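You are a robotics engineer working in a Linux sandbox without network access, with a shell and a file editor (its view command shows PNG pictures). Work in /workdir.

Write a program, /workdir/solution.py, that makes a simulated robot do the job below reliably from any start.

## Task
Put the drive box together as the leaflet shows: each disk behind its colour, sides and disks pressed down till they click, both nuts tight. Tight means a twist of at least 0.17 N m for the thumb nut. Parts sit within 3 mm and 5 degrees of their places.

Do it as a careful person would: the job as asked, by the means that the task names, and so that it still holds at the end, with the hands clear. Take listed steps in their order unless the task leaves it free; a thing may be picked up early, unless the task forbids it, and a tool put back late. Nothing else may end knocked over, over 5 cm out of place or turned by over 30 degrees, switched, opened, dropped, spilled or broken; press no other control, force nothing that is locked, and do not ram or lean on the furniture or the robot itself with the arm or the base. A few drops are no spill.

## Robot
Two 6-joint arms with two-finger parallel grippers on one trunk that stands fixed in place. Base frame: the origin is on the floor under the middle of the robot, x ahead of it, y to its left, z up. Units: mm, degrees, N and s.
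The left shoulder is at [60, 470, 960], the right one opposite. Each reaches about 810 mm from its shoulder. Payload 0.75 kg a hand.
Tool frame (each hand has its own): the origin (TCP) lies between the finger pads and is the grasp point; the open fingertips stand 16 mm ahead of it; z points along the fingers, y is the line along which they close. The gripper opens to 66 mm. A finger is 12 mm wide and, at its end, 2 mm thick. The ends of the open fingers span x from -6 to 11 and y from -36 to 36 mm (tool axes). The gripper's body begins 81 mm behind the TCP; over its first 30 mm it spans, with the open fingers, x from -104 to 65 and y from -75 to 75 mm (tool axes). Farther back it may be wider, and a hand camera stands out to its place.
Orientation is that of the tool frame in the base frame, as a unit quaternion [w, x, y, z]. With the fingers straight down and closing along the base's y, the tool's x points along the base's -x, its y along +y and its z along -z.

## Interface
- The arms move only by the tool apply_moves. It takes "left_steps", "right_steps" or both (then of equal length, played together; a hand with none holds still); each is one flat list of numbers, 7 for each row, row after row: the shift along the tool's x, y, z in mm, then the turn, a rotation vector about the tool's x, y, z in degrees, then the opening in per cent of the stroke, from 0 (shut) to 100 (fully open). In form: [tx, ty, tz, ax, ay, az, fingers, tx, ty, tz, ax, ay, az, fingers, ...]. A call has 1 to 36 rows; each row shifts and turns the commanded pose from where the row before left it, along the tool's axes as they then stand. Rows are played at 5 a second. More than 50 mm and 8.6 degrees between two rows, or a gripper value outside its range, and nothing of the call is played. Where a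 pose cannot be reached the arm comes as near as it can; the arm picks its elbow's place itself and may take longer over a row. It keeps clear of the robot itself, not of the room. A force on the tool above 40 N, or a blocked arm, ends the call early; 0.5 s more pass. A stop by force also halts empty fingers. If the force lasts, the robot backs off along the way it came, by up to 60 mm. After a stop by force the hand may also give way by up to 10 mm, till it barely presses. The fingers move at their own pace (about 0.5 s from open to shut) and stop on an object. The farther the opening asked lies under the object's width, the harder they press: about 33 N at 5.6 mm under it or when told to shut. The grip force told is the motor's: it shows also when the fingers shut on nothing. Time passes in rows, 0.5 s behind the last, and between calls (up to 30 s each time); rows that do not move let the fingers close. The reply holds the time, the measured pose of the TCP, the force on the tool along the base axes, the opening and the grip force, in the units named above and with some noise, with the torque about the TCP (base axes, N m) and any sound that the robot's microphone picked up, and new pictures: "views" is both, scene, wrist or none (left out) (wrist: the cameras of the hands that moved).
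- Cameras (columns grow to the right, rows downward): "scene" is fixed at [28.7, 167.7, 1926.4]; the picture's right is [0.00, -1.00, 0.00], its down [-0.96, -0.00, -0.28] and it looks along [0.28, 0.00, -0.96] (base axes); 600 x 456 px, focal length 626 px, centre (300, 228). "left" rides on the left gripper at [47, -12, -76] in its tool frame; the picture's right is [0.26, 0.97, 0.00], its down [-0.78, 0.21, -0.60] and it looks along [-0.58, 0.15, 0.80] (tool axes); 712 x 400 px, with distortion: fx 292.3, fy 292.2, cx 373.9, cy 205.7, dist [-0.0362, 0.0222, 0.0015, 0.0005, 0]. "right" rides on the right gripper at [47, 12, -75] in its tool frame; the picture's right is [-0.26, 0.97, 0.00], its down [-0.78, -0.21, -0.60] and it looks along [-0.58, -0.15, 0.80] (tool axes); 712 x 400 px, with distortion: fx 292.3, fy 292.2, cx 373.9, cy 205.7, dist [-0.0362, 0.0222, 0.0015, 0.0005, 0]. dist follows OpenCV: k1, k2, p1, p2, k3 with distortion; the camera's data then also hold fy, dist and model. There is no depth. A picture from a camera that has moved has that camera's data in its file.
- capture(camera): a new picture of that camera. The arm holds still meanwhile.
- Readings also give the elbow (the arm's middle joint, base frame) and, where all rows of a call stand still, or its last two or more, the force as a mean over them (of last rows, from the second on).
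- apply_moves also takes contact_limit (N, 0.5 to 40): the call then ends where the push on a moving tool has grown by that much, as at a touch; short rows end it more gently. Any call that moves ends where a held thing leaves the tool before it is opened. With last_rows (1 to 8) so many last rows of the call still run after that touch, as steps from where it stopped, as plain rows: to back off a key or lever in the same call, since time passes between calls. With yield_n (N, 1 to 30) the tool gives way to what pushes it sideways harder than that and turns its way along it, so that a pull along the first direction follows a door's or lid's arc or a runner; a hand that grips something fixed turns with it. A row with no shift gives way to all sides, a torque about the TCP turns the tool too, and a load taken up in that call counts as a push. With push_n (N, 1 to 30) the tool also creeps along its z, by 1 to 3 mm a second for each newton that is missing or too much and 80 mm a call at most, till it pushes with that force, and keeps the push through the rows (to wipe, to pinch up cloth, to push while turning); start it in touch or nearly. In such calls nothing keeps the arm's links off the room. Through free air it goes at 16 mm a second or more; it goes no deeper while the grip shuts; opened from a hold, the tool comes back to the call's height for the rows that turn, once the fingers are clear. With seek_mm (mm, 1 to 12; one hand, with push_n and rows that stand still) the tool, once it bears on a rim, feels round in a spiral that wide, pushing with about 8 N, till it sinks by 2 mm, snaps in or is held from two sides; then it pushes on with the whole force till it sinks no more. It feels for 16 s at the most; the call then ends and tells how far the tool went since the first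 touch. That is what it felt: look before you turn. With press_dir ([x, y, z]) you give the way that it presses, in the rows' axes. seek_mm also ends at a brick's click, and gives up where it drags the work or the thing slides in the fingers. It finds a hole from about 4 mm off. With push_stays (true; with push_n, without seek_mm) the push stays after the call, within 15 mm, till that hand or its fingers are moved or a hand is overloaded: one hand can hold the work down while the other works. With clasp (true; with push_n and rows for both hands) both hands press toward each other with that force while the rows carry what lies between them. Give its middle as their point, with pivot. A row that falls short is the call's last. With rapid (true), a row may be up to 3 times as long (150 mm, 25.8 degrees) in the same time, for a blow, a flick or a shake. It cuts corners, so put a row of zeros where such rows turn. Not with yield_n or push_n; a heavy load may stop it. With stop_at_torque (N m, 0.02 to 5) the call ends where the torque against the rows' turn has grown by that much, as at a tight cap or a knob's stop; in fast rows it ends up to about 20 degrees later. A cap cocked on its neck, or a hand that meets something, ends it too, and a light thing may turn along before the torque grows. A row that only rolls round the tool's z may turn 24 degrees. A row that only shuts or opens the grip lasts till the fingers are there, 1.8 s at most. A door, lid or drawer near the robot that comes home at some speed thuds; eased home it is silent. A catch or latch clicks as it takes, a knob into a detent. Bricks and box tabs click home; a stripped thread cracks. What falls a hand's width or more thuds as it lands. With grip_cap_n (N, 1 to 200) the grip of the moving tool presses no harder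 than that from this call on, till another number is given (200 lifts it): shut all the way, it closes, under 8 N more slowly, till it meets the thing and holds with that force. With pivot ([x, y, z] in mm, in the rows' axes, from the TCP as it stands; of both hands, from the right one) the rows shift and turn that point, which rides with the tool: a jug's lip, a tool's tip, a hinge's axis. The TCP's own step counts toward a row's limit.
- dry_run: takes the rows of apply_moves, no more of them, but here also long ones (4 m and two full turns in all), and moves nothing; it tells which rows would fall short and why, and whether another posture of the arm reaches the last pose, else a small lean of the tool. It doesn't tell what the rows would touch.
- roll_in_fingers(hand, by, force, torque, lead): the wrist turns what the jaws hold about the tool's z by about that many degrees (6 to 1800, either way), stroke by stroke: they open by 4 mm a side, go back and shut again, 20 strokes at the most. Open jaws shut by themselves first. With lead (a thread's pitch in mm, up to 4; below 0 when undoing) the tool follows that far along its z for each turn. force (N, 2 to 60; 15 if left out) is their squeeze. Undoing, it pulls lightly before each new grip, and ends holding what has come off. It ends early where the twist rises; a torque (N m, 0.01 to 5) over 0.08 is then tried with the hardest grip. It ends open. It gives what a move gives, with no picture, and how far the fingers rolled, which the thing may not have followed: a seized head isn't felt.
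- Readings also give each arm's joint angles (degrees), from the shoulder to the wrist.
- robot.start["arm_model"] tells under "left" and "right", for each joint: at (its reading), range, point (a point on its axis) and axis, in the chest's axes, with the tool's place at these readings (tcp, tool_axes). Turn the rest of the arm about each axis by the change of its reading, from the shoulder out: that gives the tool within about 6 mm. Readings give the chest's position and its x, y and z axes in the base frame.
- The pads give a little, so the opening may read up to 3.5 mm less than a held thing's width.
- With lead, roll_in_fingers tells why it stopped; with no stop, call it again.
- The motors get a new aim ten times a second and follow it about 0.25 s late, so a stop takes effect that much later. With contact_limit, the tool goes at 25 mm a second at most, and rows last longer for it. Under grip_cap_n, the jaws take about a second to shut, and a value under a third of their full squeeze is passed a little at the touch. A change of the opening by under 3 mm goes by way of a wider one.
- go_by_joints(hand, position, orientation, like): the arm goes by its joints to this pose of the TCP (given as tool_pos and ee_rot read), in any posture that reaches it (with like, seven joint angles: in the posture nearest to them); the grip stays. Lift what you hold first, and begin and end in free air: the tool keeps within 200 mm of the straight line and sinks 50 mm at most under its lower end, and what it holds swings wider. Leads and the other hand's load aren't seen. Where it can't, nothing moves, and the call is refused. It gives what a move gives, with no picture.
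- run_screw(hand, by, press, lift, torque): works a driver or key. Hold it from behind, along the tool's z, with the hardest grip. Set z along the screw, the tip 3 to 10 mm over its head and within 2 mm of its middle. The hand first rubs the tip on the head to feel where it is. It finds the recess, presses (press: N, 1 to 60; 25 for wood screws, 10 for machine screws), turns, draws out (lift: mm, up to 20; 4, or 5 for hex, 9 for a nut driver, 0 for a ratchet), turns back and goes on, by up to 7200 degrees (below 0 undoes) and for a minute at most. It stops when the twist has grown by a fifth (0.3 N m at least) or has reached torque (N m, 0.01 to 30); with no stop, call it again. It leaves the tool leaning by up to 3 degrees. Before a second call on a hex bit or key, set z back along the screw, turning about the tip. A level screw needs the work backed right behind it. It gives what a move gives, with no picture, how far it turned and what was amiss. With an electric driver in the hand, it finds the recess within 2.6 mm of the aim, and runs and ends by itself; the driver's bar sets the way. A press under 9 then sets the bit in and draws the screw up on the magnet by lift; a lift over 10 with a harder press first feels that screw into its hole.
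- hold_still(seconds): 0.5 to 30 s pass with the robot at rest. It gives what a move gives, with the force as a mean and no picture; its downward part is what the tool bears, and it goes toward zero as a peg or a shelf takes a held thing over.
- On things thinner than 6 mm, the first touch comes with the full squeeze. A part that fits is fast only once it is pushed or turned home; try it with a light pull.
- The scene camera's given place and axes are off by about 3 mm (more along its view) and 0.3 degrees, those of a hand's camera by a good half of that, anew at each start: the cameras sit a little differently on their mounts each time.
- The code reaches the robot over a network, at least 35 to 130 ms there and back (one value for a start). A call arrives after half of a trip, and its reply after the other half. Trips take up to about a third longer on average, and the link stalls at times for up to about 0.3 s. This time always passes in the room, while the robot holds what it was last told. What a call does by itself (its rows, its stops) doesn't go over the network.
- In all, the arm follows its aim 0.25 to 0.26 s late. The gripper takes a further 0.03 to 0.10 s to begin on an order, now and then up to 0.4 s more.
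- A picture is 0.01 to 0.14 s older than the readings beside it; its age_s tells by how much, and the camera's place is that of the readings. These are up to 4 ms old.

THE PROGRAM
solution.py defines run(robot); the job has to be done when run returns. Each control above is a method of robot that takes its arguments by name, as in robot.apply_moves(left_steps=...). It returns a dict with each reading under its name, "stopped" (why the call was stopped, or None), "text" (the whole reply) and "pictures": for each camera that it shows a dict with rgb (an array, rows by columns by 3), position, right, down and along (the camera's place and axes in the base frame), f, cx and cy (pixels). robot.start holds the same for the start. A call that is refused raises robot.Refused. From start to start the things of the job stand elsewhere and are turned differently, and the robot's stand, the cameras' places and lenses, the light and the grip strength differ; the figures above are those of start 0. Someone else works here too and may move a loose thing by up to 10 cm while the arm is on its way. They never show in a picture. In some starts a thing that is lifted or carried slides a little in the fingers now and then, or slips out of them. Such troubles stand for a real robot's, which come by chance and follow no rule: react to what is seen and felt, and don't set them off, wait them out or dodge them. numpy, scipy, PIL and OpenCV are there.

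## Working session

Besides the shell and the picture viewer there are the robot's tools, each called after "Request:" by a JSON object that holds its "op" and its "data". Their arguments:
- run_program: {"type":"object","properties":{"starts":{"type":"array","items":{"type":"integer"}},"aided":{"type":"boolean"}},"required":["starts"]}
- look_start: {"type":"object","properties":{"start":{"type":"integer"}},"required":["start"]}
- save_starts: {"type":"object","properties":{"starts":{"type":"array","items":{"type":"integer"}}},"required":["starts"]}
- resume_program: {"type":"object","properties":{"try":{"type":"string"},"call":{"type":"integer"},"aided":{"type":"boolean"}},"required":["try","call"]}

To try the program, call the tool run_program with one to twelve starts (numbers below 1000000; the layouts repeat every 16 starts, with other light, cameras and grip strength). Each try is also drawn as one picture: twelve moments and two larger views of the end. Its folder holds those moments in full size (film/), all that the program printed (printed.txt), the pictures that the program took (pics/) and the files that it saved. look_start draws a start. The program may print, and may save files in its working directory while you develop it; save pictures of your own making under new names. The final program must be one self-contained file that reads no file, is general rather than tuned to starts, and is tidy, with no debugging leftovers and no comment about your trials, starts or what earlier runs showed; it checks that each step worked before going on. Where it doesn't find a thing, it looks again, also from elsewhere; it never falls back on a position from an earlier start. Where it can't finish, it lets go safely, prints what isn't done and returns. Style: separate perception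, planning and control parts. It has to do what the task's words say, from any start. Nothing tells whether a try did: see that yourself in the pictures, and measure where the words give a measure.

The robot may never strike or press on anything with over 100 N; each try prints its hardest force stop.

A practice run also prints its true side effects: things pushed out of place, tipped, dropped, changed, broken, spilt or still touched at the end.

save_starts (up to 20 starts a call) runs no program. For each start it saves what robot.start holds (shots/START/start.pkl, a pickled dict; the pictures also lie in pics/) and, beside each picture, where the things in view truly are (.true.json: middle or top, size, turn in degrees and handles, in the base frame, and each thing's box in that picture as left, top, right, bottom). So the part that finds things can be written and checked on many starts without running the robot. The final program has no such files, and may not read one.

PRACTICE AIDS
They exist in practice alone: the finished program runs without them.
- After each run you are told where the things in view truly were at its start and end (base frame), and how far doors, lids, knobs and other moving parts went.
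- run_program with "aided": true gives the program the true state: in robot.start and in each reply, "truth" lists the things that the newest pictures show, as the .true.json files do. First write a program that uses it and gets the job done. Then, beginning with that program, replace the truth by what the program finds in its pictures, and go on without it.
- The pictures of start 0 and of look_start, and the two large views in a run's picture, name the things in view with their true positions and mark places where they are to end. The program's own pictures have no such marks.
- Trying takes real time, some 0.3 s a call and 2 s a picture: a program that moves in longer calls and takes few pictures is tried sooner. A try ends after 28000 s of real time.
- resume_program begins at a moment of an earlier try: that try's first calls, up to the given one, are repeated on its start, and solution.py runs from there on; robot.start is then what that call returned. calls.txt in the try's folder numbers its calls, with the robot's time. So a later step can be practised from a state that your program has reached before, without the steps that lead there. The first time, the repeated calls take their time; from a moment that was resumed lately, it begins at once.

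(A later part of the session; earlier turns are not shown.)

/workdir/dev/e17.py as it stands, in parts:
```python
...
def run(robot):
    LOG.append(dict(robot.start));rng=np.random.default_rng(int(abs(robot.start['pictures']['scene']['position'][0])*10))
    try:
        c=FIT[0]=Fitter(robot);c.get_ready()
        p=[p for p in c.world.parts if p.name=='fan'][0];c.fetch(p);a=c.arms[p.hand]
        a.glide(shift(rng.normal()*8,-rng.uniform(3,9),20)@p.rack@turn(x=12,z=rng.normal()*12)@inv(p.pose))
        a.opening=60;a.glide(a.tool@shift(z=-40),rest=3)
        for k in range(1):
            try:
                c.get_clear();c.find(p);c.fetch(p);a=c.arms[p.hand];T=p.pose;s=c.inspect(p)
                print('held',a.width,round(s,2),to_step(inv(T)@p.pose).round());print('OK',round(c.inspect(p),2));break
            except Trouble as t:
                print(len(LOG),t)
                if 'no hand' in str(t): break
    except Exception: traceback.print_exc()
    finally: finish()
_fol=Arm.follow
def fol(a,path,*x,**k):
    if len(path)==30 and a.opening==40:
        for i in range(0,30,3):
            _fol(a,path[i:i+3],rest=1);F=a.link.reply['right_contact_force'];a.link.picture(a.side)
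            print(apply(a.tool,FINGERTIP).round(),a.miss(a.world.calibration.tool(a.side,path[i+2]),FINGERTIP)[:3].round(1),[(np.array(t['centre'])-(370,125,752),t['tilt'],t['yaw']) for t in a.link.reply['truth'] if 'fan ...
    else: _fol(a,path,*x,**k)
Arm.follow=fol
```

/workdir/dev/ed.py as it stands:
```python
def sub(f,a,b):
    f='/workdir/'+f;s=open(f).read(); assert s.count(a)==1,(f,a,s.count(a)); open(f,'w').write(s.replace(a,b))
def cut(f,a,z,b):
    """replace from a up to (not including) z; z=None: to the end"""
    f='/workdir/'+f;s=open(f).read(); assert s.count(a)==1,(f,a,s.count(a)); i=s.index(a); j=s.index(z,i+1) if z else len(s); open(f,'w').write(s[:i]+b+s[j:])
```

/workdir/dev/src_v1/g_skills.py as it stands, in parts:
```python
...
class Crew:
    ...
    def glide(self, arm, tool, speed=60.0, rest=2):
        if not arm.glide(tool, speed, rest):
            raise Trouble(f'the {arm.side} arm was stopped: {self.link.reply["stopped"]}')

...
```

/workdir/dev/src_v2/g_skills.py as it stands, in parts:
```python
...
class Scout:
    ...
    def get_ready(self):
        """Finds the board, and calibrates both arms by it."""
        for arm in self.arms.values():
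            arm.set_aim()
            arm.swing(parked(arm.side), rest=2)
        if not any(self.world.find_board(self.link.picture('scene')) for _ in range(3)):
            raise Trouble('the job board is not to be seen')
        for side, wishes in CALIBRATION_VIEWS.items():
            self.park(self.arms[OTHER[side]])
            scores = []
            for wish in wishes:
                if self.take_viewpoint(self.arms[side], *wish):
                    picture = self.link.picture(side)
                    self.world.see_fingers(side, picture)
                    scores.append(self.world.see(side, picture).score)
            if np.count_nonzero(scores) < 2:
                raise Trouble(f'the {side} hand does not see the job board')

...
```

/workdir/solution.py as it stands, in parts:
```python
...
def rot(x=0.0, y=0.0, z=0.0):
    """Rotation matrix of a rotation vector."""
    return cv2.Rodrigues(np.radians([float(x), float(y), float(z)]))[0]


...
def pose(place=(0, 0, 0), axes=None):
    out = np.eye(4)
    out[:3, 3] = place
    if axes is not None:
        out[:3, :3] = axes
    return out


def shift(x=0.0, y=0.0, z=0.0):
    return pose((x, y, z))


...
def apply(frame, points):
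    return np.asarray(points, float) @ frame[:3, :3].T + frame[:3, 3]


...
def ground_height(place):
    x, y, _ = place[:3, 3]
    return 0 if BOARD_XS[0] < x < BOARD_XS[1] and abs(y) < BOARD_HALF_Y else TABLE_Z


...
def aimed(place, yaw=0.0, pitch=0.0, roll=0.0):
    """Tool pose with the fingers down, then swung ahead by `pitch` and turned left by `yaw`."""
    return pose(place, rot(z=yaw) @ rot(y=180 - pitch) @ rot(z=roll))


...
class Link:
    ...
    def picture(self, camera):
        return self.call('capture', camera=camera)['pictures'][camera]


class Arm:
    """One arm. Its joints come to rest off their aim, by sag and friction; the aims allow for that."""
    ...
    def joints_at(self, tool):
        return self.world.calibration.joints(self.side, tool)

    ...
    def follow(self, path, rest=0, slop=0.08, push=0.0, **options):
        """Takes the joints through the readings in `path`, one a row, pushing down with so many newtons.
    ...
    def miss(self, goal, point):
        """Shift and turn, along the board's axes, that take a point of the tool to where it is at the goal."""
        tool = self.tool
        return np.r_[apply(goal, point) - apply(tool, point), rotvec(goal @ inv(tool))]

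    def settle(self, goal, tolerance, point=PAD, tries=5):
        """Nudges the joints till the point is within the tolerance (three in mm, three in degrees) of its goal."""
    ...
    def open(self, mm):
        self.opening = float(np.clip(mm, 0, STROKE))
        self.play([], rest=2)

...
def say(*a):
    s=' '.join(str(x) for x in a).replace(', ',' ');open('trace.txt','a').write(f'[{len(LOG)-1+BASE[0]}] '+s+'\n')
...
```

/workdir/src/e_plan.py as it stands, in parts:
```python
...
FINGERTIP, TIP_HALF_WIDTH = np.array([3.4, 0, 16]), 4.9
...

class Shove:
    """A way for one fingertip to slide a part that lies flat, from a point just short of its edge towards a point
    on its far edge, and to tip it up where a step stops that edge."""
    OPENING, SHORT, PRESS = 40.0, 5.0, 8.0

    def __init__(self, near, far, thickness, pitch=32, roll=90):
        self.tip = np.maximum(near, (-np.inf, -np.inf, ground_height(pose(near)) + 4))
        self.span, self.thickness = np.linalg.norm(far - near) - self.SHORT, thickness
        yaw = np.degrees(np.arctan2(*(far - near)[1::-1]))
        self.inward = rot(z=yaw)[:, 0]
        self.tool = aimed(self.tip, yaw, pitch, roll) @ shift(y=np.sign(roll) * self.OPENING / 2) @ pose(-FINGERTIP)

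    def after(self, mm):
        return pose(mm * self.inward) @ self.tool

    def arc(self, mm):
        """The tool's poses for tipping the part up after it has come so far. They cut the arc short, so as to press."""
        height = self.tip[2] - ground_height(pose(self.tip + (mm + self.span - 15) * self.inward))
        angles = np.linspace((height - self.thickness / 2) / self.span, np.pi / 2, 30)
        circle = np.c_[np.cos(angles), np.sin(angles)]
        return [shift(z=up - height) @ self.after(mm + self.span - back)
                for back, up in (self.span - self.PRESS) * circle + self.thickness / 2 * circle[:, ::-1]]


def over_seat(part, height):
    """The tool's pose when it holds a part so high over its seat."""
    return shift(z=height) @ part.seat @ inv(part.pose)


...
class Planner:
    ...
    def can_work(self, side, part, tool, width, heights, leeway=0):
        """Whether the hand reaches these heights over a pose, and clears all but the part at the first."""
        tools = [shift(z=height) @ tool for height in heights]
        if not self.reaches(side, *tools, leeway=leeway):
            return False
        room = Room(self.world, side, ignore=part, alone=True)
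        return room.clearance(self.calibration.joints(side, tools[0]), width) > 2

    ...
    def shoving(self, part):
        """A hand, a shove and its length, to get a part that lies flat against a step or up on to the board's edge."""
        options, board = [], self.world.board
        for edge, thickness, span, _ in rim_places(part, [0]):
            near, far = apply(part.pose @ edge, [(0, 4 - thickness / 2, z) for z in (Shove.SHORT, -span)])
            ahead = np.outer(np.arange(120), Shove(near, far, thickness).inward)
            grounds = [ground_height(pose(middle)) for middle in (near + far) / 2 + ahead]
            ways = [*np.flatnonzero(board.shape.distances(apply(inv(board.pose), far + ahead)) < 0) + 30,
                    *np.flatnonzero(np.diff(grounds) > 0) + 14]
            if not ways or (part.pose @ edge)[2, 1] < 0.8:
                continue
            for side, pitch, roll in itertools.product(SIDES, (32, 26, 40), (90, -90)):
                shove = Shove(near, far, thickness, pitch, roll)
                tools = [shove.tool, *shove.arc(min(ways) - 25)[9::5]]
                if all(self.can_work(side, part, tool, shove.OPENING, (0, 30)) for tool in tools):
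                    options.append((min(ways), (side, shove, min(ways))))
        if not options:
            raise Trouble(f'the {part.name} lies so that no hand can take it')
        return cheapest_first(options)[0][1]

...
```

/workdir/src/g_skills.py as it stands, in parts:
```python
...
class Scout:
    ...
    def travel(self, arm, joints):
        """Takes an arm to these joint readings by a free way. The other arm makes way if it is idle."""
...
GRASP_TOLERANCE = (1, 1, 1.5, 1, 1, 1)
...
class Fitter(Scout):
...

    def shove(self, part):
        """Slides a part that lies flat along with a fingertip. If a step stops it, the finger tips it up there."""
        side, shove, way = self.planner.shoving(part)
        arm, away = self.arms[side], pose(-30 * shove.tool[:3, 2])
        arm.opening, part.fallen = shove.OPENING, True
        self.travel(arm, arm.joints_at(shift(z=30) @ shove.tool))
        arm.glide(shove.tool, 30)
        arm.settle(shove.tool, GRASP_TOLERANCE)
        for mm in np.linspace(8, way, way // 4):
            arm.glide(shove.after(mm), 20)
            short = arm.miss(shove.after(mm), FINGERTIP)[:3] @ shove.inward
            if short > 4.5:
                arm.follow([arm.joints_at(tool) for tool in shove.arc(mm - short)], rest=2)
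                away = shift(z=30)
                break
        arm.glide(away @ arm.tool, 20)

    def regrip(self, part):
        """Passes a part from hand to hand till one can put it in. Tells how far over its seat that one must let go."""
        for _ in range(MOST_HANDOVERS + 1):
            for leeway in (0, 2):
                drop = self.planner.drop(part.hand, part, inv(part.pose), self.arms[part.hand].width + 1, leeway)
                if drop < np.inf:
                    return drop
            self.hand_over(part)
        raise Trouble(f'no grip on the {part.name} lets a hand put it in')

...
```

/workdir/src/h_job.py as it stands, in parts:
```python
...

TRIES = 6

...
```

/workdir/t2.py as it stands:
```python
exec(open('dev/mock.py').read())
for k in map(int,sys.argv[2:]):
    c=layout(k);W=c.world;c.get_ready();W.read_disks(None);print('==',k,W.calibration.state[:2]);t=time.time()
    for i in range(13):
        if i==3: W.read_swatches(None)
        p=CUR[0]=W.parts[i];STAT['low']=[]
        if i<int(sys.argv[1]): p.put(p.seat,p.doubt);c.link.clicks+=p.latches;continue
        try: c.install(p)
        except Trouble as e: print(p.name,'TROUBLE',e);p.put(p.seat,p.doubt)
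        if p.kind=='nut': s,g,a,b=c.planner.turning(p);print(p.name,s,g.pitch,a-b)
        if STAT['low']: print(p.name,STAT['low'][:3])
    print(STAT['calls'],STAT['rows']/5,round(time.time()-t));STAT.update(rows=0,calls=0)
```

Request:
{"op": "run_program", "data": {"starts": [11], "aided": true}}

```text
start 11: the program ran to its end; ended at 206 s after 107 calls; force stops 1, the hardest at 46 N; side effects: none; picture: runs/034_start11/film.png
truly, at the start (base frame, mm): backplane board middle [250.0, 125.0, 764.0], turned -90.0 degrees; fan cassette middle [330.0, -161.0, 802.0], turned -90.0 degrees; dust filter middle [330.0, -101.0, 802.0], turned -90.0 degrees; controller card middle [330.0, -47.0, 802.0], turned -90.0 degrees; drive box lid middle [301.0, 470.0, 762.0], turned -9.0 degrees; front side panel middle [365.0, 327.0, 807.0], turned 0.0 degrees; rear side panel middle [365.0, 278.0, 807.0], turned 0.0 degrees; red disk drive middle [450.0, -119.0, 805.0], turned -90.0 degrees; yellow disk drive middle [450.0, -35.0, 805.0], turned -90.0 degrees; green disk drive middle [450.0, -161.0, 805.0], turned -90.0 degrees; blue disk drive middle [450.0, -77.0, 805.0], turned -90.0 degrees; thumb nut middle [249.0, -66.0, 760.0], turned 61.0 degrees; thumb nut middle [240.0, -120.0, 760.0], turned -90.0 degrees; drive box base middle [370.0, 125.0, 821.0], turned -90.0 degrees; blue job board middle [355.0, 125.0, 762.0], turned -90.0 degrees; drive box leaflet middle [657.0, 76.0, 873.0], turned -94.0 degrees
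truly, at the end (base frame, mm): backplane board middle [250.0, 125.0, 764.0], turned -90.0 degrees; fan cassette middle [340.0, -205.0, 808.0], turned -91.0 degrees; dust filter middle [330.0, -101.0, 802.0], turned -90.0 degrees; controller card middle [330.0, -47.0, 802.0], turned -90.0 degrees; drive box lid middle [301.0, 470.0, 762.0], turned -9.0 degrees; front side panel middle [365.0, 328.0, 807.0], turned 0.0 degrees; rear side panel middle [365.0, 278.0, 807.0], turned 0.0 degrees; red disk drive middle [450.0, -119.0, 805.0], turned -90.0 degrees; yellow disk drive middle [450.0, -35.0, 805.0], turned -90.0 degrees; green disk drive middle [450.0, -161.0, 805.0], turned -90.0 degrees; blue disk drive middle [450.0, -77.0, 805.0], turned -90.0 degrees; thumb nut middle [249.0, -66.0, 760.0], turned 61.0 degrees; thumb nut middle [240.0, -120.0, 760.0], turned -90.0 degrees; drive box base middle [370.0, 125.0, 821.0], turned -90.0 degrees; blue job board middle [355.0, 125.0, 762.0], turned -90.0 degrees; blue staff t-shirt middle [577.0, -366.0, 784.0], its own corners (two of the hem, then the upper outer ends) [[483.0, -373.0, 743.0], [587.0, -347.0, 742.0], [496.0, -494.0, 752.0], [508.0, -306.0, 741.0]], the middle of its top edge [687.0, -397.0, 745.0], 12% lying open
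TAKE 33 right Grip 42 15.0 [ -40. -286.   50.] 90
[ -40. -378.    9.] [-1.7  9.1  6.2] [(array([ -40., -347.,    9.]), 98, 97.0)]
[ -39. -379.   26.] [-2.6  9.   5.1] [(array([ -39., -346.,   18.]), 88, -122.0)]
[ -39. -378.   43.] [-2.6 10.7  3.7] [(array([ -39., -345.,   27.]), 79, -95.0)]
[ -39. -374.   56.] [-2.8 12.6  4.8] [(array([ -38., -343.,   33.]), 71, -93.0)]
[ -38. -368.   71.] [-3.3 14.5  3.1] [(array([ -38., -340.,   40.]), 61, -92.0)]
[ -36. -360.   84.] [-4.4 16.7  0.6] [(array([ -37., -336.,   47.]), 53, -92.0)]
[ -29. -349.  100.] [-11.2  18.7  -6.9] [(array([ -32., -330.,   55.]), 42, -90.0)]
108 the right arm was stopped: stopped in row 3 (right hand): the force on the tool passed its limit at 46 N (the readings are from after the stop); the commanded pose is now the measured one
```

```bash
cd /workdir; python3 - <<'E'
exec(open('/workdir/dev/ed.py').read())
cut('src/e_plan.py','class Shove','def over_seat','''class Shove:
    """A way for one fingertip to slide a part that lies flat, from a point just short of its edge towards a point
    on its far edge, and to tip it over where a step stops that edge."""
    OPENING, SHORT, PRESS, LAST_ANGLE = 40.0, 5.0, 6.0, 108

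    def __init__(self, near, far, pitch=32, roll=90):
        self.start = np.maximum(near, (-np.inf, -np.inf, ground_height(pose(near)) + 4))
        self.span = np.linalg.norm(far - near) - self.SHORT
        self.tip = FINGERTIP - (0, np.sign(roll) * self.OPENING / 2, 0)
        self.yaw = np.degrees(np.arctan2(*(far - near)[1::-1]))
        self.inward, self.attitude = rot(z=self.yaw)[:, 0], aimed((0, 0, 0), self.yaw, pitch, roll) @ pose(-self.tip)

    def sliding(self, mm):
        return pose(self.start + mm * self.inward) @ self.attitude

    def pivot(self, mm):
        """About where the far edge bears on the step, if that stops the fingertip after so far."""
        place = (self.start + (mm + self.span) * self.inward) * (1, 1, 0)
        return place + (0, 0, ground_height(pose(place - 15 * self.inward)) + 10)

    def tipping(self, pivot, angle, radius):
        return pose(pivot + rot(z=self.yaw) @ rot(y=angle) @ (-radius, 0, 0)) @ self.attitude


''')
cut('src/e_plan.py','            ahead = np.outer(np.arange(120), Shove','            grounds =','''            ahead = np.outer(np.arange(120), Shove(near, far).inward)
''')
cut('src/e_plan.py','                shove = Shove(near, far, thickness, pitch','                if all(self.can_work(side, part, tool, shove','''                shove = Shove(near, far, pitch, roll)
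                pivot = shove.pivot(min(ways) - 25)
                tools = [shove.sliding(0), *(shove.tipping(pivot, angle, span) for angle in range(30, 111, 20))]
''')
cut('src/g_skills.py','    def shove(','    def regrip','''    def shove(self, part):
        """Slides a part that lies flat along with a fingertip. If a step stops it, the finger tips it over that."""
        side, shove, way = self.planner.shoving(part)
        arm = self.arms[side]
        arm.opening, part.fallen = shove.OPENING, True
        self.travel(arm, arm.joints_at(shift(z=30) @ shove.sliding(0)))
        arm.glide(shove.sliding(0), 30)
        arm.settle(shove.sliding(0), GRASP_TOLERANCE, shove.tip)
        for mm in np.linspace(8, way, way // 4):
            arm.glide(shove.sliding(mm), 20)
            short = arm.miss(shove.sliding(mm), shove.tip)[:3] @ shove.inward
            if short > 4.5:
                self.tip_over(arm, shove, shove.pivot(mm - short))
                break
        arm.glide(arm.tool @ shift(z=-35), 20)

    @staticmethod
    def tip_over(arm, shove, pivot):
        """Takes the fingertip up round the pivot, pressing lightly towards it for as long as the part holds it off."""
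        for angle in np.arange(-6, shove.LAST_ANGLE + 1, 6):
            radius = np.linalg.norm(apply(arm.tool, shove.tip) - pivot)
            if radius < shove.span - 20:
                break
            arm.follow([arm.joints_at(shove.tipping(pivot, max(angle, 0), radius - shove.PRESS))])

''')
sub('src/g_skills.py',"np.arange(-6, shove.LAST_ANGLE + 1, 6)","range(0, shove.LAST_ANGLE + 1, 6)")
sub('src/g_skills.py',"max(angle, 0)","angle")
cut('dev/e17.py','_fol=Arm.follow',None,'''_fol=Arm.follow
def fol(a,path,*x,**k):
    _fol(a,path,*x,**k)
    if len(path)==1 and a.opening==40 and not x:
        F=a.link.reply[a.side+'_contact_force'];a.link.picture(a.side)
        say('ARC',apply(a.tool,FINGERTIP).round(),np.round(F),[(t['centre'],t['tilt']) for t in a.link.reply['truth'] if 'fan' in t['name']])
Arm.follow=fol
''')
sub('dev/e17.py','range(1)','range(3)')
E
sh dev/mk.sh e17; python3 -c "import runpy;runpy.run_path('solution.py')"
```

```text
(no output)
```

Request:
{"op": "run_program", "data": {"starts": [11,9], "aided": true}}

```text
start 11: the program ran to its end; ended at 334 s after 183 calls; force stops 0; side effects: store fan is still touched; picture: runs/035_start11/film.png
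truly, at the start (base frame, mm): backplane board middle [250.0, 125.0, 764.0], turned -90.0 degrees; fan cassette middle [330.0, -161.0, 802.0], turned -90.0 degrees; dust filter middle [330.0, -101.0, 802.0], turned -90.0 degrees; controller card middle [330.0, -47.0, 802.0], turned -90.0 degrees; drive box lid middle [301.0, 470.0, 762.0], turned -9.0 degrees; front side panel middle [365.0, 327.0, 807.0], turned 0.0 degrees; rear side panel middle [365.0, 278.0, 807.0], turned 0.0 degrees; red disk drive middle [450.0, -119.0, 805.0], turned -90.0 degrees; yellow disk drive middle [450.0, -35.0, 805.0], turned -90.0 degrees; green disk drive middle [450.0, -161.0, 805.0], turned -90.0 degrees; blue disk drive middle [450.0, -77.0, 805.0], turned -90.0 degrees; thumb nut middle [249.0, -66.0, 760.0], turned 61.0 degrees; thumb nut middle [240.0, -120.0, 760.0], turned -90.0 degrees; drive box base middle [370.0, 125.0, 821.0], turned -90.0 degrees; blue job board middle [355.0, 125.0, 762.0], turned -90.0 degrees; drive box leaflet middle [657.0, 76.0, 873.0], turned -94.0 degrees
truly, at the end (base frame, mm): backplane board middle [250.0, 125.0, 764.0], turned -90.0 degrees; fan cassette middle [340.0, -121.0, 883.0], turned -65.0 degrees; dust filter middle [330.0, -98.0, 802.0], turned -90.0 degrees; controller card middle [330.0, -48.0, 802.0], turned -90.0 degrees; drive box lid middle [301.0, 470.0, 762.0], turned -9.0 degrees; front side panel middle [365.0, 327.0, 807.0], turned 0.0 degrees; rear side panel middle [365.0, 278.0, 807.0], turned 0.0 degrees; red disk drive middle [450.0, -119.0, 805.0], turned -90.0 degrees; yellow disk drive middle [450.0, -35.0, 805.0], turned -90.0 degrees; green disk drive middle [450.0, -161.0, 805.0], turned -90.0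 degrees; blue disk drive middle [450.0, -77.0, 805.0], turned -90.0 degrees; thumb nut middle [249.0, -66.0, 760.0], turned 61.0 degrees; thumb nut middle [240.0, -120.0, 760.0], turned -90.0 degrees; drive box base middle [370.0, 125.0, 821.0], turned -90.0 degrees; blue job board middle [355.0, 125.0, 762.0], turned -90.0 degrees; blue staff t-shirt middle [577.0, -366.0, 784.0], its own corners (two of the hem, then the upper outer ends) [[483.0, -373.0, 743.0], [587.0, -347.0, 742.0], [496.0, -494.0, 752.0], [508.0, -306.0, 741.0]], the middle of its top edge [687.0, -397.0, 745.0], 12% lying open
TAKE 33 right Grip 37 15.0 [ -40. -286.   50.] 90
132 the fan lay too flat to be taken, and had to be shoved
TAKE 173 right RimGrip -138 34.5 [ -37. -265.   56.] 50
held 14.3 0.86 [ 2. -1.  3.  0.  1. -2.]
OK 0.88

start 9: the program ran to its end; ended at 456 s after 246 calls; force stops 0; side effects: store fan is still touched; picture: runs/035_start9/film.png
truly, at the start (base frame, mm): backplane board middle [350.0, 175.0, 764.0], turned -90.0 degrees; fan cassette middle [430.0, -111.0, 802.0], turned -90.0 degrees; dust filter middle [430.0, -51.0, 802.0], turned -90.0 degrees; controller card middle [430.0, 3.0, 802.0], turned -90.0 degrees; drive box lid middle [434.0, 545.0, 759.0], turned -20.0 degrees; front side panel middle [465.0, 377.0, 807.0], turned 0.0 degrees; rear side panel middle [465.0, 328.0, 807.0], turned 0.0 degrees; red disk drive middle [550.0, -69.0, 805.0], turned -90.0 degrees; yellow disk drive middle [550.0, 15.0, 805.0], turned -90.0 degrees; green disk drive middle [550.0, -111.0, 805.0], turned -90.0 degrees; blue disk drive middle [550.0, -27.0, 805.0], turned -90.0 degrees; thumb nut middle [340.0, 0.0, 760.0], turned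 -90.0 degrees; thumb nut middle [354.0, -66.0, 760.0], turned 29.0 degrees; drive box base middle [470.0, 175.0, 821.0], turned -90.0 degrees; blue job board middle [455.0, 175.0, 762.0], turned -90.0 degrees; drive box leaflet middle [747.0, 146.0, 873.0], turned -91.0 degrees
truly, at the end (base frame, mm): backplane board middle [350.0, 175.0, 764.0], turned -90.0 degrees; fan cassette middle [425.0, -134.0, 832.0], turned 159.0 degrees; dust filter middle [430.0, -51.0, 802.0], turned -90.0 degrees; controller card middle [430.0, 2.0, 802.0], turned -90.0 degrees; drive box lid middle [434.0, 545.0, 759.0], turned -20.0 degrees; front side panel middle [465.0, 377.0, 807.0], turned 0.0 degrees; rear side panel middle [465.0, 328.0, 807.0], turned 0.0 degrees; red disk drive middle [550.0, -69.0, 805.0], turned -90.0 degrees; yellow disk drive middle [550.0, 15.0, 805.0], turned -90.0 degrees; green disk drive middle [550.0, -111.0, 805.0], turned -90.0 degrees; blue disk drive middle [550.0, -27.0, 805.0], turned -90.0 degrees; thumb nut middle [340.0, 0.0, 760.0], turned -90.0 degrees; thumb nut middle [354.0, -66.0, 760.0], turned 29.0 degrees; drive box base middle [470.0, 175.0, 821.0], turned -90.0 degrees; blue job board middle [455.0, 175.0, 762.0], turned -90.0 degrees; blue staff t-shirt middle [677.0, -316.0, 784.0], its own corners (two of the hem, then the upper outer ends) [[583.0, -323.0, 743.0], [687.0, -297.0, 742.0], [596.0, -444.0, 752.0], [608.0, -256.0, 741.0]], the middle of its top edge [787.0, -347.0, 745.0], 12% lying open
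TAKE 33 right Grip 65 15.0 [ -40. -286.   50.] 90
114 the fan lay too flat to be taken, and had to be shoved
198 the fan lay too flat to be taken, and had to be shoved
TAKE 234 right RimGrip -146 34.5 [ -40. -311.   19.] 160
held 14.2 0.9 [ 0. -1. -3. -3. -8.  0.]
OK 0.87
```

```bash
cd /workdir; grep -h -E "ARC|LOCATED" runs/035_start9/trace.txt | cut -c1-90 | awk 'NR%3==1 || /LOCATED/'; sed -i 's/^TRIES = 6/TRIES = 8/' src/h_job.py; sed -i "s/^ODDS=.*/ODDS={'card':.8,'nut':.3,'disk':.12,'panel':.1,'backplane':.2,'lid':.3}/" dev/e14.py; rm -rf dev/src_v6; cp -r src dev/src_v6; (time python3 dev/t2.py 0 0 > /tmp/a 2>&1 &  python3 dev/t2.py 0 5 > /tmp/b 2>&1; wait); tail -n 3 /tmp/a /tmp/b | cut -c1-200; sh dev/mk.sh e14
```

```text
[85] LOCATED [(1.0 [-71.0 -419.0 -4.0] 90) (0.4 [-41.0 -208.0 51.0] 17) (-0.42 [-170.0 -25
[106] ARC [ -64. -393.   20.] [-0. -0. -4.] [([417.0 -207.0 747.0] 90)]
[112] ARC [ -57. -375.   32.] [-5. -3.  3.] [([417.0 -207.0 747.0] 90)]
[150] LOCATED [(0.98 [-53.0 -382.0 -4.0] 90) (-0.06 [-170.0 -349.0 1.0] 90) (-0.48 [-24.0 
[162] ARC [ -52. -393.   14.] [-0. -2. -6.] [([422.0 -200.0 750.0] 90)]
[168] ARC [ -52. -390.   31.] [-3. -5. -4.] [([423.0 -200.0 759.0] 90)]
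[174] ARC [ -50. -382.   48.] [-6. -8. -0.] [([424.0 -197.0 767.0] 90)]
[180] ARC [ -47. -371.   61.] [-11. -14.  10.] [([427.0 -192.0 775.0] 90)]
[186] ARC [ -45. -336.   80.] [-8. -5. 13.] [([429.0 -174.0 786.0] 90)]
[192] ARC [ -45. -313.   82.] [-6. -3.  8.] [([430.0 -163.0 788.0] 90)]
[233] LOCATED [(0.93 [-40.0 -311.0 19.0] 90) (0.38 [35.0 -256.0 67.0] 0) (-0.41 [-143.0 -2
==> /tmp/a <==
python3.13: can't open file '/workdir/dev/t2.py': [Errno 2] No such file or directory

==> /tmp/b <==
python3.13: can't open file '/workdir/dev/t2.py': [Errno 2] No such file or directory
real	0m0.067s
user	0m0.009s
sys	0m0.016s
```

```bash
cd /workdir; ls . | head -40 | tr '\n' ' '; (time (python3 t2.py 0 0 > /tmp/a 2>&1 &  python3 t2.py 0 5 > /tmp/b 2>&1; wait)); tail -n 3 /tmp/a /tmp/b | cut -c1-200
```

```text
__pycache__ dev pics runs shots solution.py src start0 t1.py t10.py t11.py t12.py t13.py t14.py t15.py t16.py t17.py t18.py t19.py t2.py t20.py t21.py t22.py t23.py t24.py t25.py t26.py t27.py t28.py t29.py t3.py t4.py t5.py t6.py t7.py t8.py t9.py ==> /tmp/a <==
The right nut has borne a twist read as 0.30 N m.
right nut left 0 280.0
359 593.2 72

==> /tmp/b <==
The right nut has borne a twist read as 0.30 N m.
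right nut left 32 110.0
451 737.6 92
real	1m38.352s
user	2m33.445s
sys	0m0.270s
```

Request:
{"op": "run_program", "data": {"starts": [560,561,562,565,568,569,571,573,579,582], "aided": true}}

```text
start 560: the program ran to its end; ended at 1966 s after 984 calls; force stops 0; side effects: none; picture: runs/036_start560/film.png
truly, at the start (base frame, mm): backplane board middle [300.0, 225.0, 764.0], turned -90.0 degrees; fan cassette middle [380.0, -61.0, 802.0], turned -90.0 degrees; dust filter middle [380.0, -1.0, 802.0], turned -90.0 degrees; controller card middle [380.0, 53.0, 802.0], turned -90.0 degrees; drive box lid middle [415.0, 505.0, 762.0], turned 0.0 degrees; front side panel middle [415.0, 427.0, 807.0], turned 0.0 degrees; rear side panel middle [415.0, 378.0, 807.0], turned 0.0 degrees; red disk drive middle [500.0, -19.0, 805.0], turned -90.0 degrees; yellow disk drive middle [500.0, 65.0, 805.0], turned -90.0 degrees; green disk drive middle [500.0, -61.0, 805.0], turned -90.0 degrees; blue disk drive middle [500.0, 23.0, 805.0], turned -90.0 degrees; thumb nut middle [310.0, 68.0, 760.0], turned -86.0 degrees; thumb nut middle [290.0, -20.0, 760.0], turned -90.0 degrees; drive box base middle [420.0, 225.0, 821.0], turned -90.0 degrees; blue job board middle [405.0, 225.0, 762.0], turned -90.0 degrees; blue staff t-shirt middle [627.0, -265.0, 784.0], its own corners (two of the hem, then the upper outer ends) [[533.0, -273.0, 743.0], [637.0, -247.0, 742.0], [546.0, -394.0, 752.0], [558.0, -206.0, 741.0]], the middle of its top edge [737.0, -297.0, 745.0], 12% lying open
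truly, at the end (base frame, mm): drive box lid middle [419.0, 225.0, 887.0], turned -90.0 degrees; front side panel middle [385.0, 225.0, 821.0], turned -90.0 degrees; thumb nut middle [420.0, 325.0, 887.0], turned -58.0 degrees; thumb nut middle [420.0, 125.0, 887.0], turned -121.0 degrees; drive box base middle [420.0, 225.0, 821.0], turned -90.0 degrees; blue job board middle [405.0, 225.0, 762.0], turned -90.0 degrees
controller, try 1: x
controller, try 2: the fingers missed the controller
controller, try 5: the controller is held the other way round
filter, try 1: x
fan, try 1: x
The drive box is put together.

start 561: the program ran to its end; ended at 2026 s after 1007 calls; force stops 0; side effects: none; picture: runs/036_start561/film.png
truly, at the start (base frame, mm): backplane board middle [300.0, 125.0, 764.0], turned -90.0 degrees; fan cassette middle [380.0, -161.0, 802.0], turned -90.0 degrees; dust filter middle [380.0, -101.0, 802.0], turned -90.0 degrees; controller card middle [380.0, -47.0, 802.0], turned -90.0 degrees; drive box lid middle [498.0, 421.0, 762.0], turned 14.0 degrees; front side panel middle [415.0, 327.0, 807.0], turned 0.0 degrees; rear side panel middle [415.0, 278.0, 807.0], turned 0.0 degrees; red disk drive middle [500.0, -119.0, 805.0], turned -90.0 degrees; yellow disk drive middle [500.0, -35.0, 805.0], turned -90.0 degrees; green disk drive middle [500.0, -161.0, 805.0], turned -90.0 degrees; blue disk drive middle [500.0, -77.0, 805.0], turned -90.0 degrees; thumb nut middle [290.0, -50.0, 760.0], turned -90.0 degrees; thumb nut middle [290.0, -120.0, 760.0], turned -90.0 degrees; drive box base middle [420.0, 125.0, 821.0], turned -90.0 degrees; blue job board middle [405.0, 125.0, 762.0], turned -90.0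 degrees
truly, at the end (base frame, mm): drive box lid middle [418.0, 124.0, 887.0], turned -90.0 degrees; front side panel middle [383.0, 124.0, 821.0], turned -90.0 degrees; thumb nut middle [418.0, 24.0, 887.0], turned -127.0 degrees; thumb nut middle [419.0, 224.0, 887.0], turned -94.0 degrees; blue staff t-shirt middle [627.0, -365.0, 784.0], its own corners (two of the hem, then the upper outer ends) [[533.0, -373.0, 743.0], [637.0, -347.0, 742.0], [546.0, -494.0, 752.0], [558.0, -306.0, 741.0]], the middle of its top edge [737.0, -397.0, 745.0], 12% lying open
backplane, try 1: x
blue disk, try 1: x
controller, try 1: x
filter, try 1: x
fan, try 1: x
The drive box is put together.

start 562: the program ran to its end; ended at 1788 s after 945 calls; force stops 1, the hardest at 40 N; side effects: none; picture: runs/036_start562/film.png
truly, at the start (base frame, mm): backplane board middle [350.0, 125.0, 764.0], turned -90.0 degrees; fan cassette middle [430.0, -161.0, 802.0], turned -90.0 degrees; dust filter middle [430.0, -101.0, 802.0], turned -90.0 degrees; controller card middle [430.0, -47.0, 802.0], turned -90.0 degrees; drive box lid middle [524.0, 484.0, 761.0], turned -105.0 degrees; front side panel middle [465.0, 327.0, 807.0], turned 0.0 degrees; rear side panel middle [465.0, 278.0, 807.0], turned 0.0 degrees; red disk drive middle [550.0, -119.0, 805.0], turned -90.0 degrees; yellow disk drive middle [550.0, -35.0, 805.0], turned -90.0 degrees; green disk drive middle [550.0, -161.0, 805.0], turned -90.0 degrees; blue disk drive middle [550.0, -77.0, 805.0], turned -90.0 degrees; thumb nut middle [332.0, -61.0, 760.0], turned -56.0 degrees; thumb nut middle [333.0, -134.0, 760.0], turned 150.0 degrees; drive box base middle [470.0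, 125.0, 821.0], turned -90.0 degrees; blue job board middle [455.0, 125.0, 762.0], turned -90.0 degrees
truly, at the end (base frame, mm): fan cassette middle [464.0, 47.0, 824.0], turned -92.0 degrees; drive box lid middle [467.0, 122.0, 887.0], turned 88.0 degrees; front side panel middle [431.0, 124.0, 821.0], turned -91.0 degrees; rear side panel middle [501.0, 122.0, 821.0], turned -91.0 degrees; thumb nut middle [469.0, 223.0, 887.0], turned -45.0 degrees; thumb nut middle [464.0, 23.0, 887.0], turned 89.0 degrees
backplane, try 1: x
controller, try 1: x
filter, try 1: the right arm was stopped: stopped in row 9 (right hand): the force on the tool passed its limit at 40 N (the readi
lid, try 1: x
The drive box is put together.

start 565: the program ran to its end; ended at 3404 s after 1457 calls; force stops 0; side effects: none; picture: runs/036_start565/film.png
truly, at the start (base frame, mm): backplane board middle [400.0, 125.0, 764.0], turned -90.0 degrees; fan cassette middle [480.0, -161.0, 802.0], turned -90.0 degrees; dust filter middle [480.0, -101.0, 802.0], turned -90.0 degrees; controller card middle [480.0, -47.0, 802.0], turned -90.0 degrees; drive box lid middle [536.0, 484.0, 761.0], turned 57.0 degrees; front side panel middle [515.0, 327.0, 807.0], turned 0.0 degrees; rear side panel middle [515.0, 278.0, 807.0], turned 0.0 degrees; red disk drive middle [600.0, -119.0, 805.0], turned -90.0 degrees; yellow disk drive middle [600.0, -35.0, 805.0], turned -90.0 degrees; green disk drive middle [600.0, -161.0, 805.0], turned -90.0 degrees; blue disk drive middle [600.0, -77.0, 805.0], turned -90.0 degrees; thumb nut middle [390.0, -50.0, 760.0], turned -90.0 degrees; thumb nut middle [406.0, -117.0, 760.0], turned -175.0 degrees; drive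 box base middle [520.0, 125.0, 821.0], turned -90.0 degrees; blue job board middle [505.0, 125.0, 762.0], turned -90.0 degrees
truly, at the end (base frame, mm): backplane board middle [520.0, 133.0, 770.0], turned -90.0 degrees; fan cassette middle [480.0, -161.0, 802.0], turned -90.0 degrees; dust filter middle [480.0, -101.0, 802.0], turned -90.0 degrees; controller card middle [480.0, -48.0, 802.0], turned -90.0 degrees; drive box lid middle [536.0, 484.0, 761.0], turned 57.0 degrees; front side panel middle [485.0, 125.0, 821.0], turned -90.0 degrees; rear side panel middle [555.0, 125.0, 821.0], turned -90.0 degrees; red disk drive middle [520.0, 179.0, 822.0], turned -90.0 degrees; yellow disk drive middle [520.0, 153.0, 822.0], turned -90.0 degrees; green disk drive middle [723.0, -144.0, 745.0], turned 156.0 degrees; blue disk drive middle [600.0, -77.0, 805.0], turned -90.0 degrees; thumb nut middle [390.0, -50.0, 760.0], turned -90.0 degrees; thumb nut middle [406.0, -117.0, 760.0], turned -175.0 degrees
green disk, try 1: x
green disk, try 2: the green disk is nowhere to be seen
Stopped: the green disk could not be put in.

start 568: the program ran to its end; ended at 2597 s after 1295 calls; force stops 0; side effects: none; picture: runs/036_start568/film.png
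truly, at the start (base frame, mm): backplane board middle [400.0, 175.0, 764.0], turned -90.0 degrees; fan cassette middle [480.0, -111.0, 802.0], turned -90.0 degrees; dust filter middle [480.0, -51.0, 802.0], turned -90.0 degrees; controller card middle [480.0, 3.0, 802.0], turned -90.0 degrees; drive box lid middle [522.0, 543.0, 760.0], turned -75.0 degrees; front side panel middle [515.0, 377.0, 807.0], turned 0.0 degrees; rear side panel middle [515.0, 328.0, 807.0], turned 0.0 degrees; red disk drive middle [600.0, -69.0, 805.0], turned -90.0 degrees; yellow disk drive middle [600.0, 15.0, 805.0], turned -90.0 degrees; green disk drive middle [600.0, -111.0, 805.0], turned -90.0 degrees; blue disk drive middle [600.0, -27.0, 805.0], turned -90.0 degrees; thumb nut middle [390.0, 0.0, 760.0], turned -90.0 degrees; thumb nut middle [383.0, -84.0, 760.0], turned 16.0 degrees; drive box base middle [520.0, 175.0, 821.0], turned -90.0 degrees; blue job board middle [505.0, 175.0, 762.0], turned -90.0 degrees
truly, at the end (base frame, mm): fan cassette middle [515.0, 96.0, 824.0], turned -92.0 degrees; drive box lid middle [515.0, 173.0, 887.0], turned -91.0 degrees; front side panel middle [481.0, 173.0, 821.0], turned -91.0 degrees; rear side panel middle [551.0, 172.0, 821.0], turned -91.0 degrees; thumb nut middle [518.0, 272.0, 887.0], turned -95.0 degrees; thumb nut middle [514.0, 73.0, 887.0], turned -40.0 degrees
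controller, try 1: x
filter, try 1: x
fan, try 1: x
fan, try 2: the fingers missed the fan
fan, try 3: the right arm was stopped: stopped in row 4 (right hand): the held thing left the tool; the commanded pose is now the 
fan, try 4: the fan lay too flat to be taken, and had to be shoved
right nut, try 1: the right nut is not where it was
The drive box is put together.

start 569: the program ran to its end; ended at 1097 s after 538 calls; force stops 0; side effects: none; picture: runs/036_start569/film.png
truly, at the start (base frame, mm): backplane board middle [350.0, 175.0, 764.0], turned -90.0 degrees; fan cassette middle [430.0, -111.0, 802.0], turned -90.0 degrees; dust filter middle [430.0, -51.0, 802.0], turned -90.0 degrees; controller card middle [430.0, 3.0, 802.0], turned -90.0 degrees; drive box lid middle [434.0, 545.0, 759.0], turned -20.0 degrees; front side panel middle [465.0, 377.0, 807.0], turned 0.0 degrees; rear side panel middle [465.0, 328.0, 807.0], turned 0.0 degrees; red disk drive middle [550.0, -69.0, 805.0], turned -90.0 degrees; yellow disk drive middle [550.0, 15.0, 805.0], turned -90.0 degrees; green disk drive middle [550.0, -111.0, 805.0], turned -90.0 degrees; blue disk drive middle [550.0, -27.0, 805.0], turned -90.0 degrees; thumb nut middle [340.0, 0.0, 760.0], turned -90.0 degrees; thumb nut middle [354.0, -66.0, 760.0], turned 29.0 degrees; drive box base middle [470.0, 175.0, 821.0], turned -90.0 degrees; blue job board middle [455.0, 175.0, 762.0], turned -90.0 degrees; blue staff t-shirt middle [677.0, -316.0, 784.0], its own corners (two of the hem, then the upper outer ends) [[583.0, -323.0, 743.0], [687.0, -297.0, 742.0], [596.0, -444.0, 752.0], [608.0, -256.0, 741.0]], the middle of its top edge [787.0, -347.0, 745.0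], 12% lying open
truly, at the end (base frame, mm): backplane board middle [470.0, 183.0, 770.0], turned -90.0 degrees; fan cassette middle [430.0, -111.0, 802.0], turned -90.0 degrees; dust filter middle [430.0, -51.0, 802.0], turned -90.0 degrees; controller card middle [430.0, 2.0, 802.0], turned -90.0 degrees; drive box lid middle [434.0, 545.0, 759.0], turned -20.0 degrees; front side panel middle [435.0, 175.0, 821.0], turned -90.0 degrees; rear side panel middle [505.0, 175.0, 821.0], turned -90.0 degrees; red disk drive middle [470.0, 229.0, 822.0], turned -90.0 degrees; yellow disk drive middle [470.0, 203.0, 822.0], turned -90.0 degrees; green disk drive middle [526.0, -174.0, 755.0], turned 90.0 degrees; blue disk drive middle [550.0, -27.0, 805.0], turned -90.0 degrees; thumb nut middle [340.0, 0.0, 760.0], turned -90.0 degrees; thumb nut middle [354.0, -66.0, 760.0], turned 29.0 degrees
green disk, try 1: x
green disk, try 2: the green disk lies so that no hand can take it
Stopped: the green disk could not be put in.

start 571: the program ran to its end; ended at 1780 s after 875 calls; force stops 1, the hardest at 40 N; side effects: none; picture: runs/036_start571/film.png
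truly, at the start (base frame, mm): backplane board middle [250.0, 125.0, 764.0], turned -90.0 degrees; fan cassette middle [330.0, -161.0, 802.0], turned -90.0 degrees; dust filter middle [330.0, -101.0, 802.0], turned -90.0 degrees; controller card middle [330.0, -47.0, 802.0], turned -90.0 degrees; drive box lid middle [301.0, 470.0, 762.0], turned -9.0 degrees; front side panel middle [365.0, 327.0, 807.0], turned 0.0 degrees; rear side panel middle [365.0, 278.0, 807.0], turned 0.0 degrees; red disk drive middle [450.0, -119.0, 805.0], turned -90.0 degrees; yellow disk drive middle [450.0, -35.0, 805.0], turned -90.0 degrees; green disk drive middle [450.0, -161.0, 805.0], turned -90.0 degrees; blue disk drive middle [450.0, -77.0, 805.0], turned -90.0 degrees; thumb nut middle [249.0, -66.0, 760.0], turned 61.0 degrees; thumb nut middle [240.0, -120.0, 760.0], turned -90.0 degrees; drive box base middle [370.0, 125.0, 821.0], turned -90.0 degrees; blue job board middle [355.0, 125.0, 762.0], turned -90.0 degrees; drive box leaflet middle [657.0, 76.0, 873.0], turned -94.0 degrees
truly, at the end (base frame, mm): fan cassette middle [365.0, 47.0, 824.0], turned -91.0 degrees; drive box lid middle [367.0, 122.0, 887.0], turned -91.0 degrees; front side panel middle [331.0, 124.0, 821.0], turned -91.0 degrees; rear side panel middle [401.0, 122.0, 821.0], turned -91.0 degrees; thumb nut middle [368.0, 223.0, 887.0], turned 36.0 degrees; thumb nut middle [364.0, 23.0, 887.0], turned -89.0 degrees; blue staff t-shirt middle [577.0, -365.0, 784.0], its own corners (two of the hem, then the upper outer ends) [[483.0, -373.0, 743.0], [587.0, -347.0, 742.0], [496.0, -494.0, 752.0], [508.0, -306.0, 741.0]], the middle of its top edge [687.0, -397.0, 745.0], 12% lying open
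controller, try 1: x
filter, try 1: the right arm was stopped: stopped in row 8 (right hand): the force on the tool passed its limit at 40 N (the readi
fan, try 1: x
The drive box is put together.

start 573: the program ran to its end; ended at 939 s after 438 calls; force stops 0; side effects: none; picture: runs/036_start573/film.png
truly, at the start (base frame, mm): backplane board middle [350.0, 225.0, 764.0], turned -90.0 degrees; fan cassette middle [430.0, -61.0, 802.0], turned -90.0 degrees; dust filter middle [430.0, -1.0, 802.0], turned -90.0 degrees; controller card middle [430.0, 53.0, 802.0], turned -90.0 degrees; drive box lid middle [455.0, 590.0, 760.0], turned 56.0 degrees; front side panel middle [465.0, 427.0, 807.0], turned 0.0 degrees; rear side panel middle [465.0, 378.0, 807.0], turned 0.0 degrees; red disk drive middle [550.0, -19.0, 805.0], turned -90.0 degrees; yellow disk drive middle [550.0, 65.0, 805.0], turned -90.0 degrees; green disk drive middle [550.0, -61.0, 805.0], turned -90.0 degrees; blue disk drive middle [550.0, 23.0, 805.0], turned -90.0 degrees; thumb nut middle [325.0, 66.0, 760.0], turned 6.0 degrees; thumb nut middle [340.0, -20.0, 760.0], turned -90.0 degrees; drive box base middle [470.0, 225.0, 821.0], turned -90.0 degrees; blue job board middle [455.0, 225.0, 762.0], turned -90.0 degrees
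truly, at the end (base frame, mm): backplane board middle [470.0, 233.0, 770.0], turned -90.0 degrees; fan cassette middle [430.0, -61.0, 802.0], turned -90.0 degrees; dust filter middle [430.0, -1.0, 802.0], turned -90.0 degrees; controller card middle [430.0, 52.0, 802.0], turned -90.0 degrees; drive box lid middle [455.0, 590.0, 760.0], turned 56.0 degrees; front side panel middle [435.0, 225.0, 821.0], turned -90.0 degrees; rear side panel middle [505.0, 225.0, 821.0], turned -90.0 degrees; red disk drive middle [552.0, 0.0, 815.0], turned -90.0 degrees; yellow disk drive middle [550.0, 65.0, 805.0], turned -90.0 degrees; green disk drive middle [550.0, -61.0, 805.0], turned -90.0 degrees; blue disk drive middle [550.0, 26.0, 805.0], turned -90.0 degrees; thumb nut middle [325.0, 66.0, 760.0], turned 6.0 degrees; thumb nut middle [340.0, -20.0, 760.0], turned -90.0 degrees; drive box base middle [470.0, 225.0, 821.0], turned -90.0 degrees; blue job board middle [455.0, 225.0, 762.0], turned -90.0 degrees
red disk, try 1: x
red disk, try 2: the red disk lies so that no hand can take it
Stopped: the red disk could not be put in.

start 579: the program ran to its end; ended at 1829 s after 941 calls; force stops 0; side effects: none; picture: runs/036_start579/film.png
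truly, at the start (base frame, mm): backplane board middle [350.0, 125.0, 764.0], turned -90.0 degrees; fan cassette middle [430.0, -161.0, 802.0], turned -90.0 degrees; dust filter middle [430.0, -101.0, 802.0], turned -90.0 degrees; controller card middle [430.0, -47.0, 802.0], turned -90.0 degrees; drive box lid middle [444.0, 458.0, 762.0], turned 30.0 degrees; front side panel middle [465.0, 327.0, 807.0], turned 0.0 degrees; rear side panel middle [465.0, 278.0, 807.0], turned 0.0 degrees; red disk drive middle [550.0, -119.0, 805.0], turned -90.0 degrees; yellow disk drive middle [550.0, -35.0, 805.0], turned -90.0 degrees; green disk drive middle [550.0, -161.0, 805.0], turned -90.0 degrees; blue disk drive middle [550.0, -77.0, 805.0], turned -90.0 degrees; thumb nut middle [340.0, -50.0, 760.0], turned -90.0 degrees; thumb nut middle [340.0, -120.0, 760.0], turned -90.0 degrees; drive box base middle [470.0, 125.0, 821.0], turned -90.0 degrees; blue job board middle [455.0, 125.0, 762.0], turned -90.0 degrees; blue staff t-shirt middle [677.0, -366.0, 784.0], its own corners (two of the hem, then the upper outer ends) [[583.0, -373.0, 743.0], [687.0, -347.0, 742.0], [596.0, -494.0, 752.0], [608.0, -306.0, 741.0]], the middle of its top edge [787.0, -397.0, 745.0], 12% lying open
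truly, at the end (base frame, mm): drive box lid middle [468.0, 124.0, 887.0], turned -90.0 degrees; front side panel middle [433.0, 125.0, 821.0], turned -91.0 degrees; thumb nut middle [467.0, 25.0, 887.0], turned -119.0 degrees; thumb nut middle [469.0, 225.0, 887.0], turned -86.0 degrees
green disk, try 1: x
filter, try 1: x
fan, try 1: x
The drive box is put together.

start 582: the program ran to its end; ended at 1978 s after 990 calls; force stops 0; side effects: none; picture: runs/036_start582/film.png
truly, at the start (base frame, mm): backplane board middle [300.0, 125.0, 764.0], turned -90.0 degrees; fan cassette middle [380.0, -161.0, 802.0], turned -90.0 degrees; dust filter middle [380.0, -101.0, 802.0], turned -90.0 degrees; controller card middle [380.0, -47.0, 802.0], turned -90.0 degrees; drive box lid middle [419.0, 505.0, 759.0], turned -56.0 degrees; front side panel middle [415.0, 327.0, 807.0], turned 0.0 degrees; rear side panel middle [415.0, 278.0, 807.0], turned 0.0 degrees; red disk drive middle [500.0, -119.0, 805.0], turned -90.0 degrees; yellow disk drive middle [500.0, -35.0, 805.0], turned -90.0 degrees; green disk drive middle [500.0, -161.0, 805.0], turned -90.0 degrees; blue disk drive middle [500.0, -77.0, 805.0], turned -90.0 degrees; thumb nut middle [310.0, -65.0, 760.0], turned -179.0 degrees; thumb nut middle [312.0, -109.0, 760.0], turned -88.0 degrees; drive box base middle [420.0, 125.0, 821.0], turned -90.0 degrees; blue job board middle [405.0, 125.0, 762.0], turned -90.0 degrees; drive box leaflet middle [711.0, 28.0, 873.0], turned -84.0 degrees
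truly, at the end (base frame, mm): fan cassette middle [419.0, 48.0, 824.0], turned -90.0 degrees; controller card middle [419.0, 72.0, 824.0], turned -90.0 degrees; drive box lid middle [420.0, 124.0, 887.0], turned -90.0 degrees; front side panel middle [384.0, 125.0, 821.0], turned -90.0 degrees; rear side panel middle [455.0, 124.0, 821.0], turned -90.0 degrees; thumb nut middle [420.0, 225.0, 887.0], turned 177.0 degrees; thumb nut middle [419.0, 25.0, 887.0], turned -89.0 degrees; blue staff t-shirt middle [627.0, -365.0, 784.0], its own corners (two of the hem, then the upper outer ends) [[533.0, -373.0, 743.0], [637.0, -347.0, 742.0], [546.0, -494.0, 752.0], [558.0, -306.0, 741.0]], the middle of its top edge [737.0, -397.0, 745.0], 12% lying open
blue disk, try 1: x
controller, try 1: x
filter, try 1: x
fan, try 1: x
right nut, try 1: x
The drive box is put together.
```

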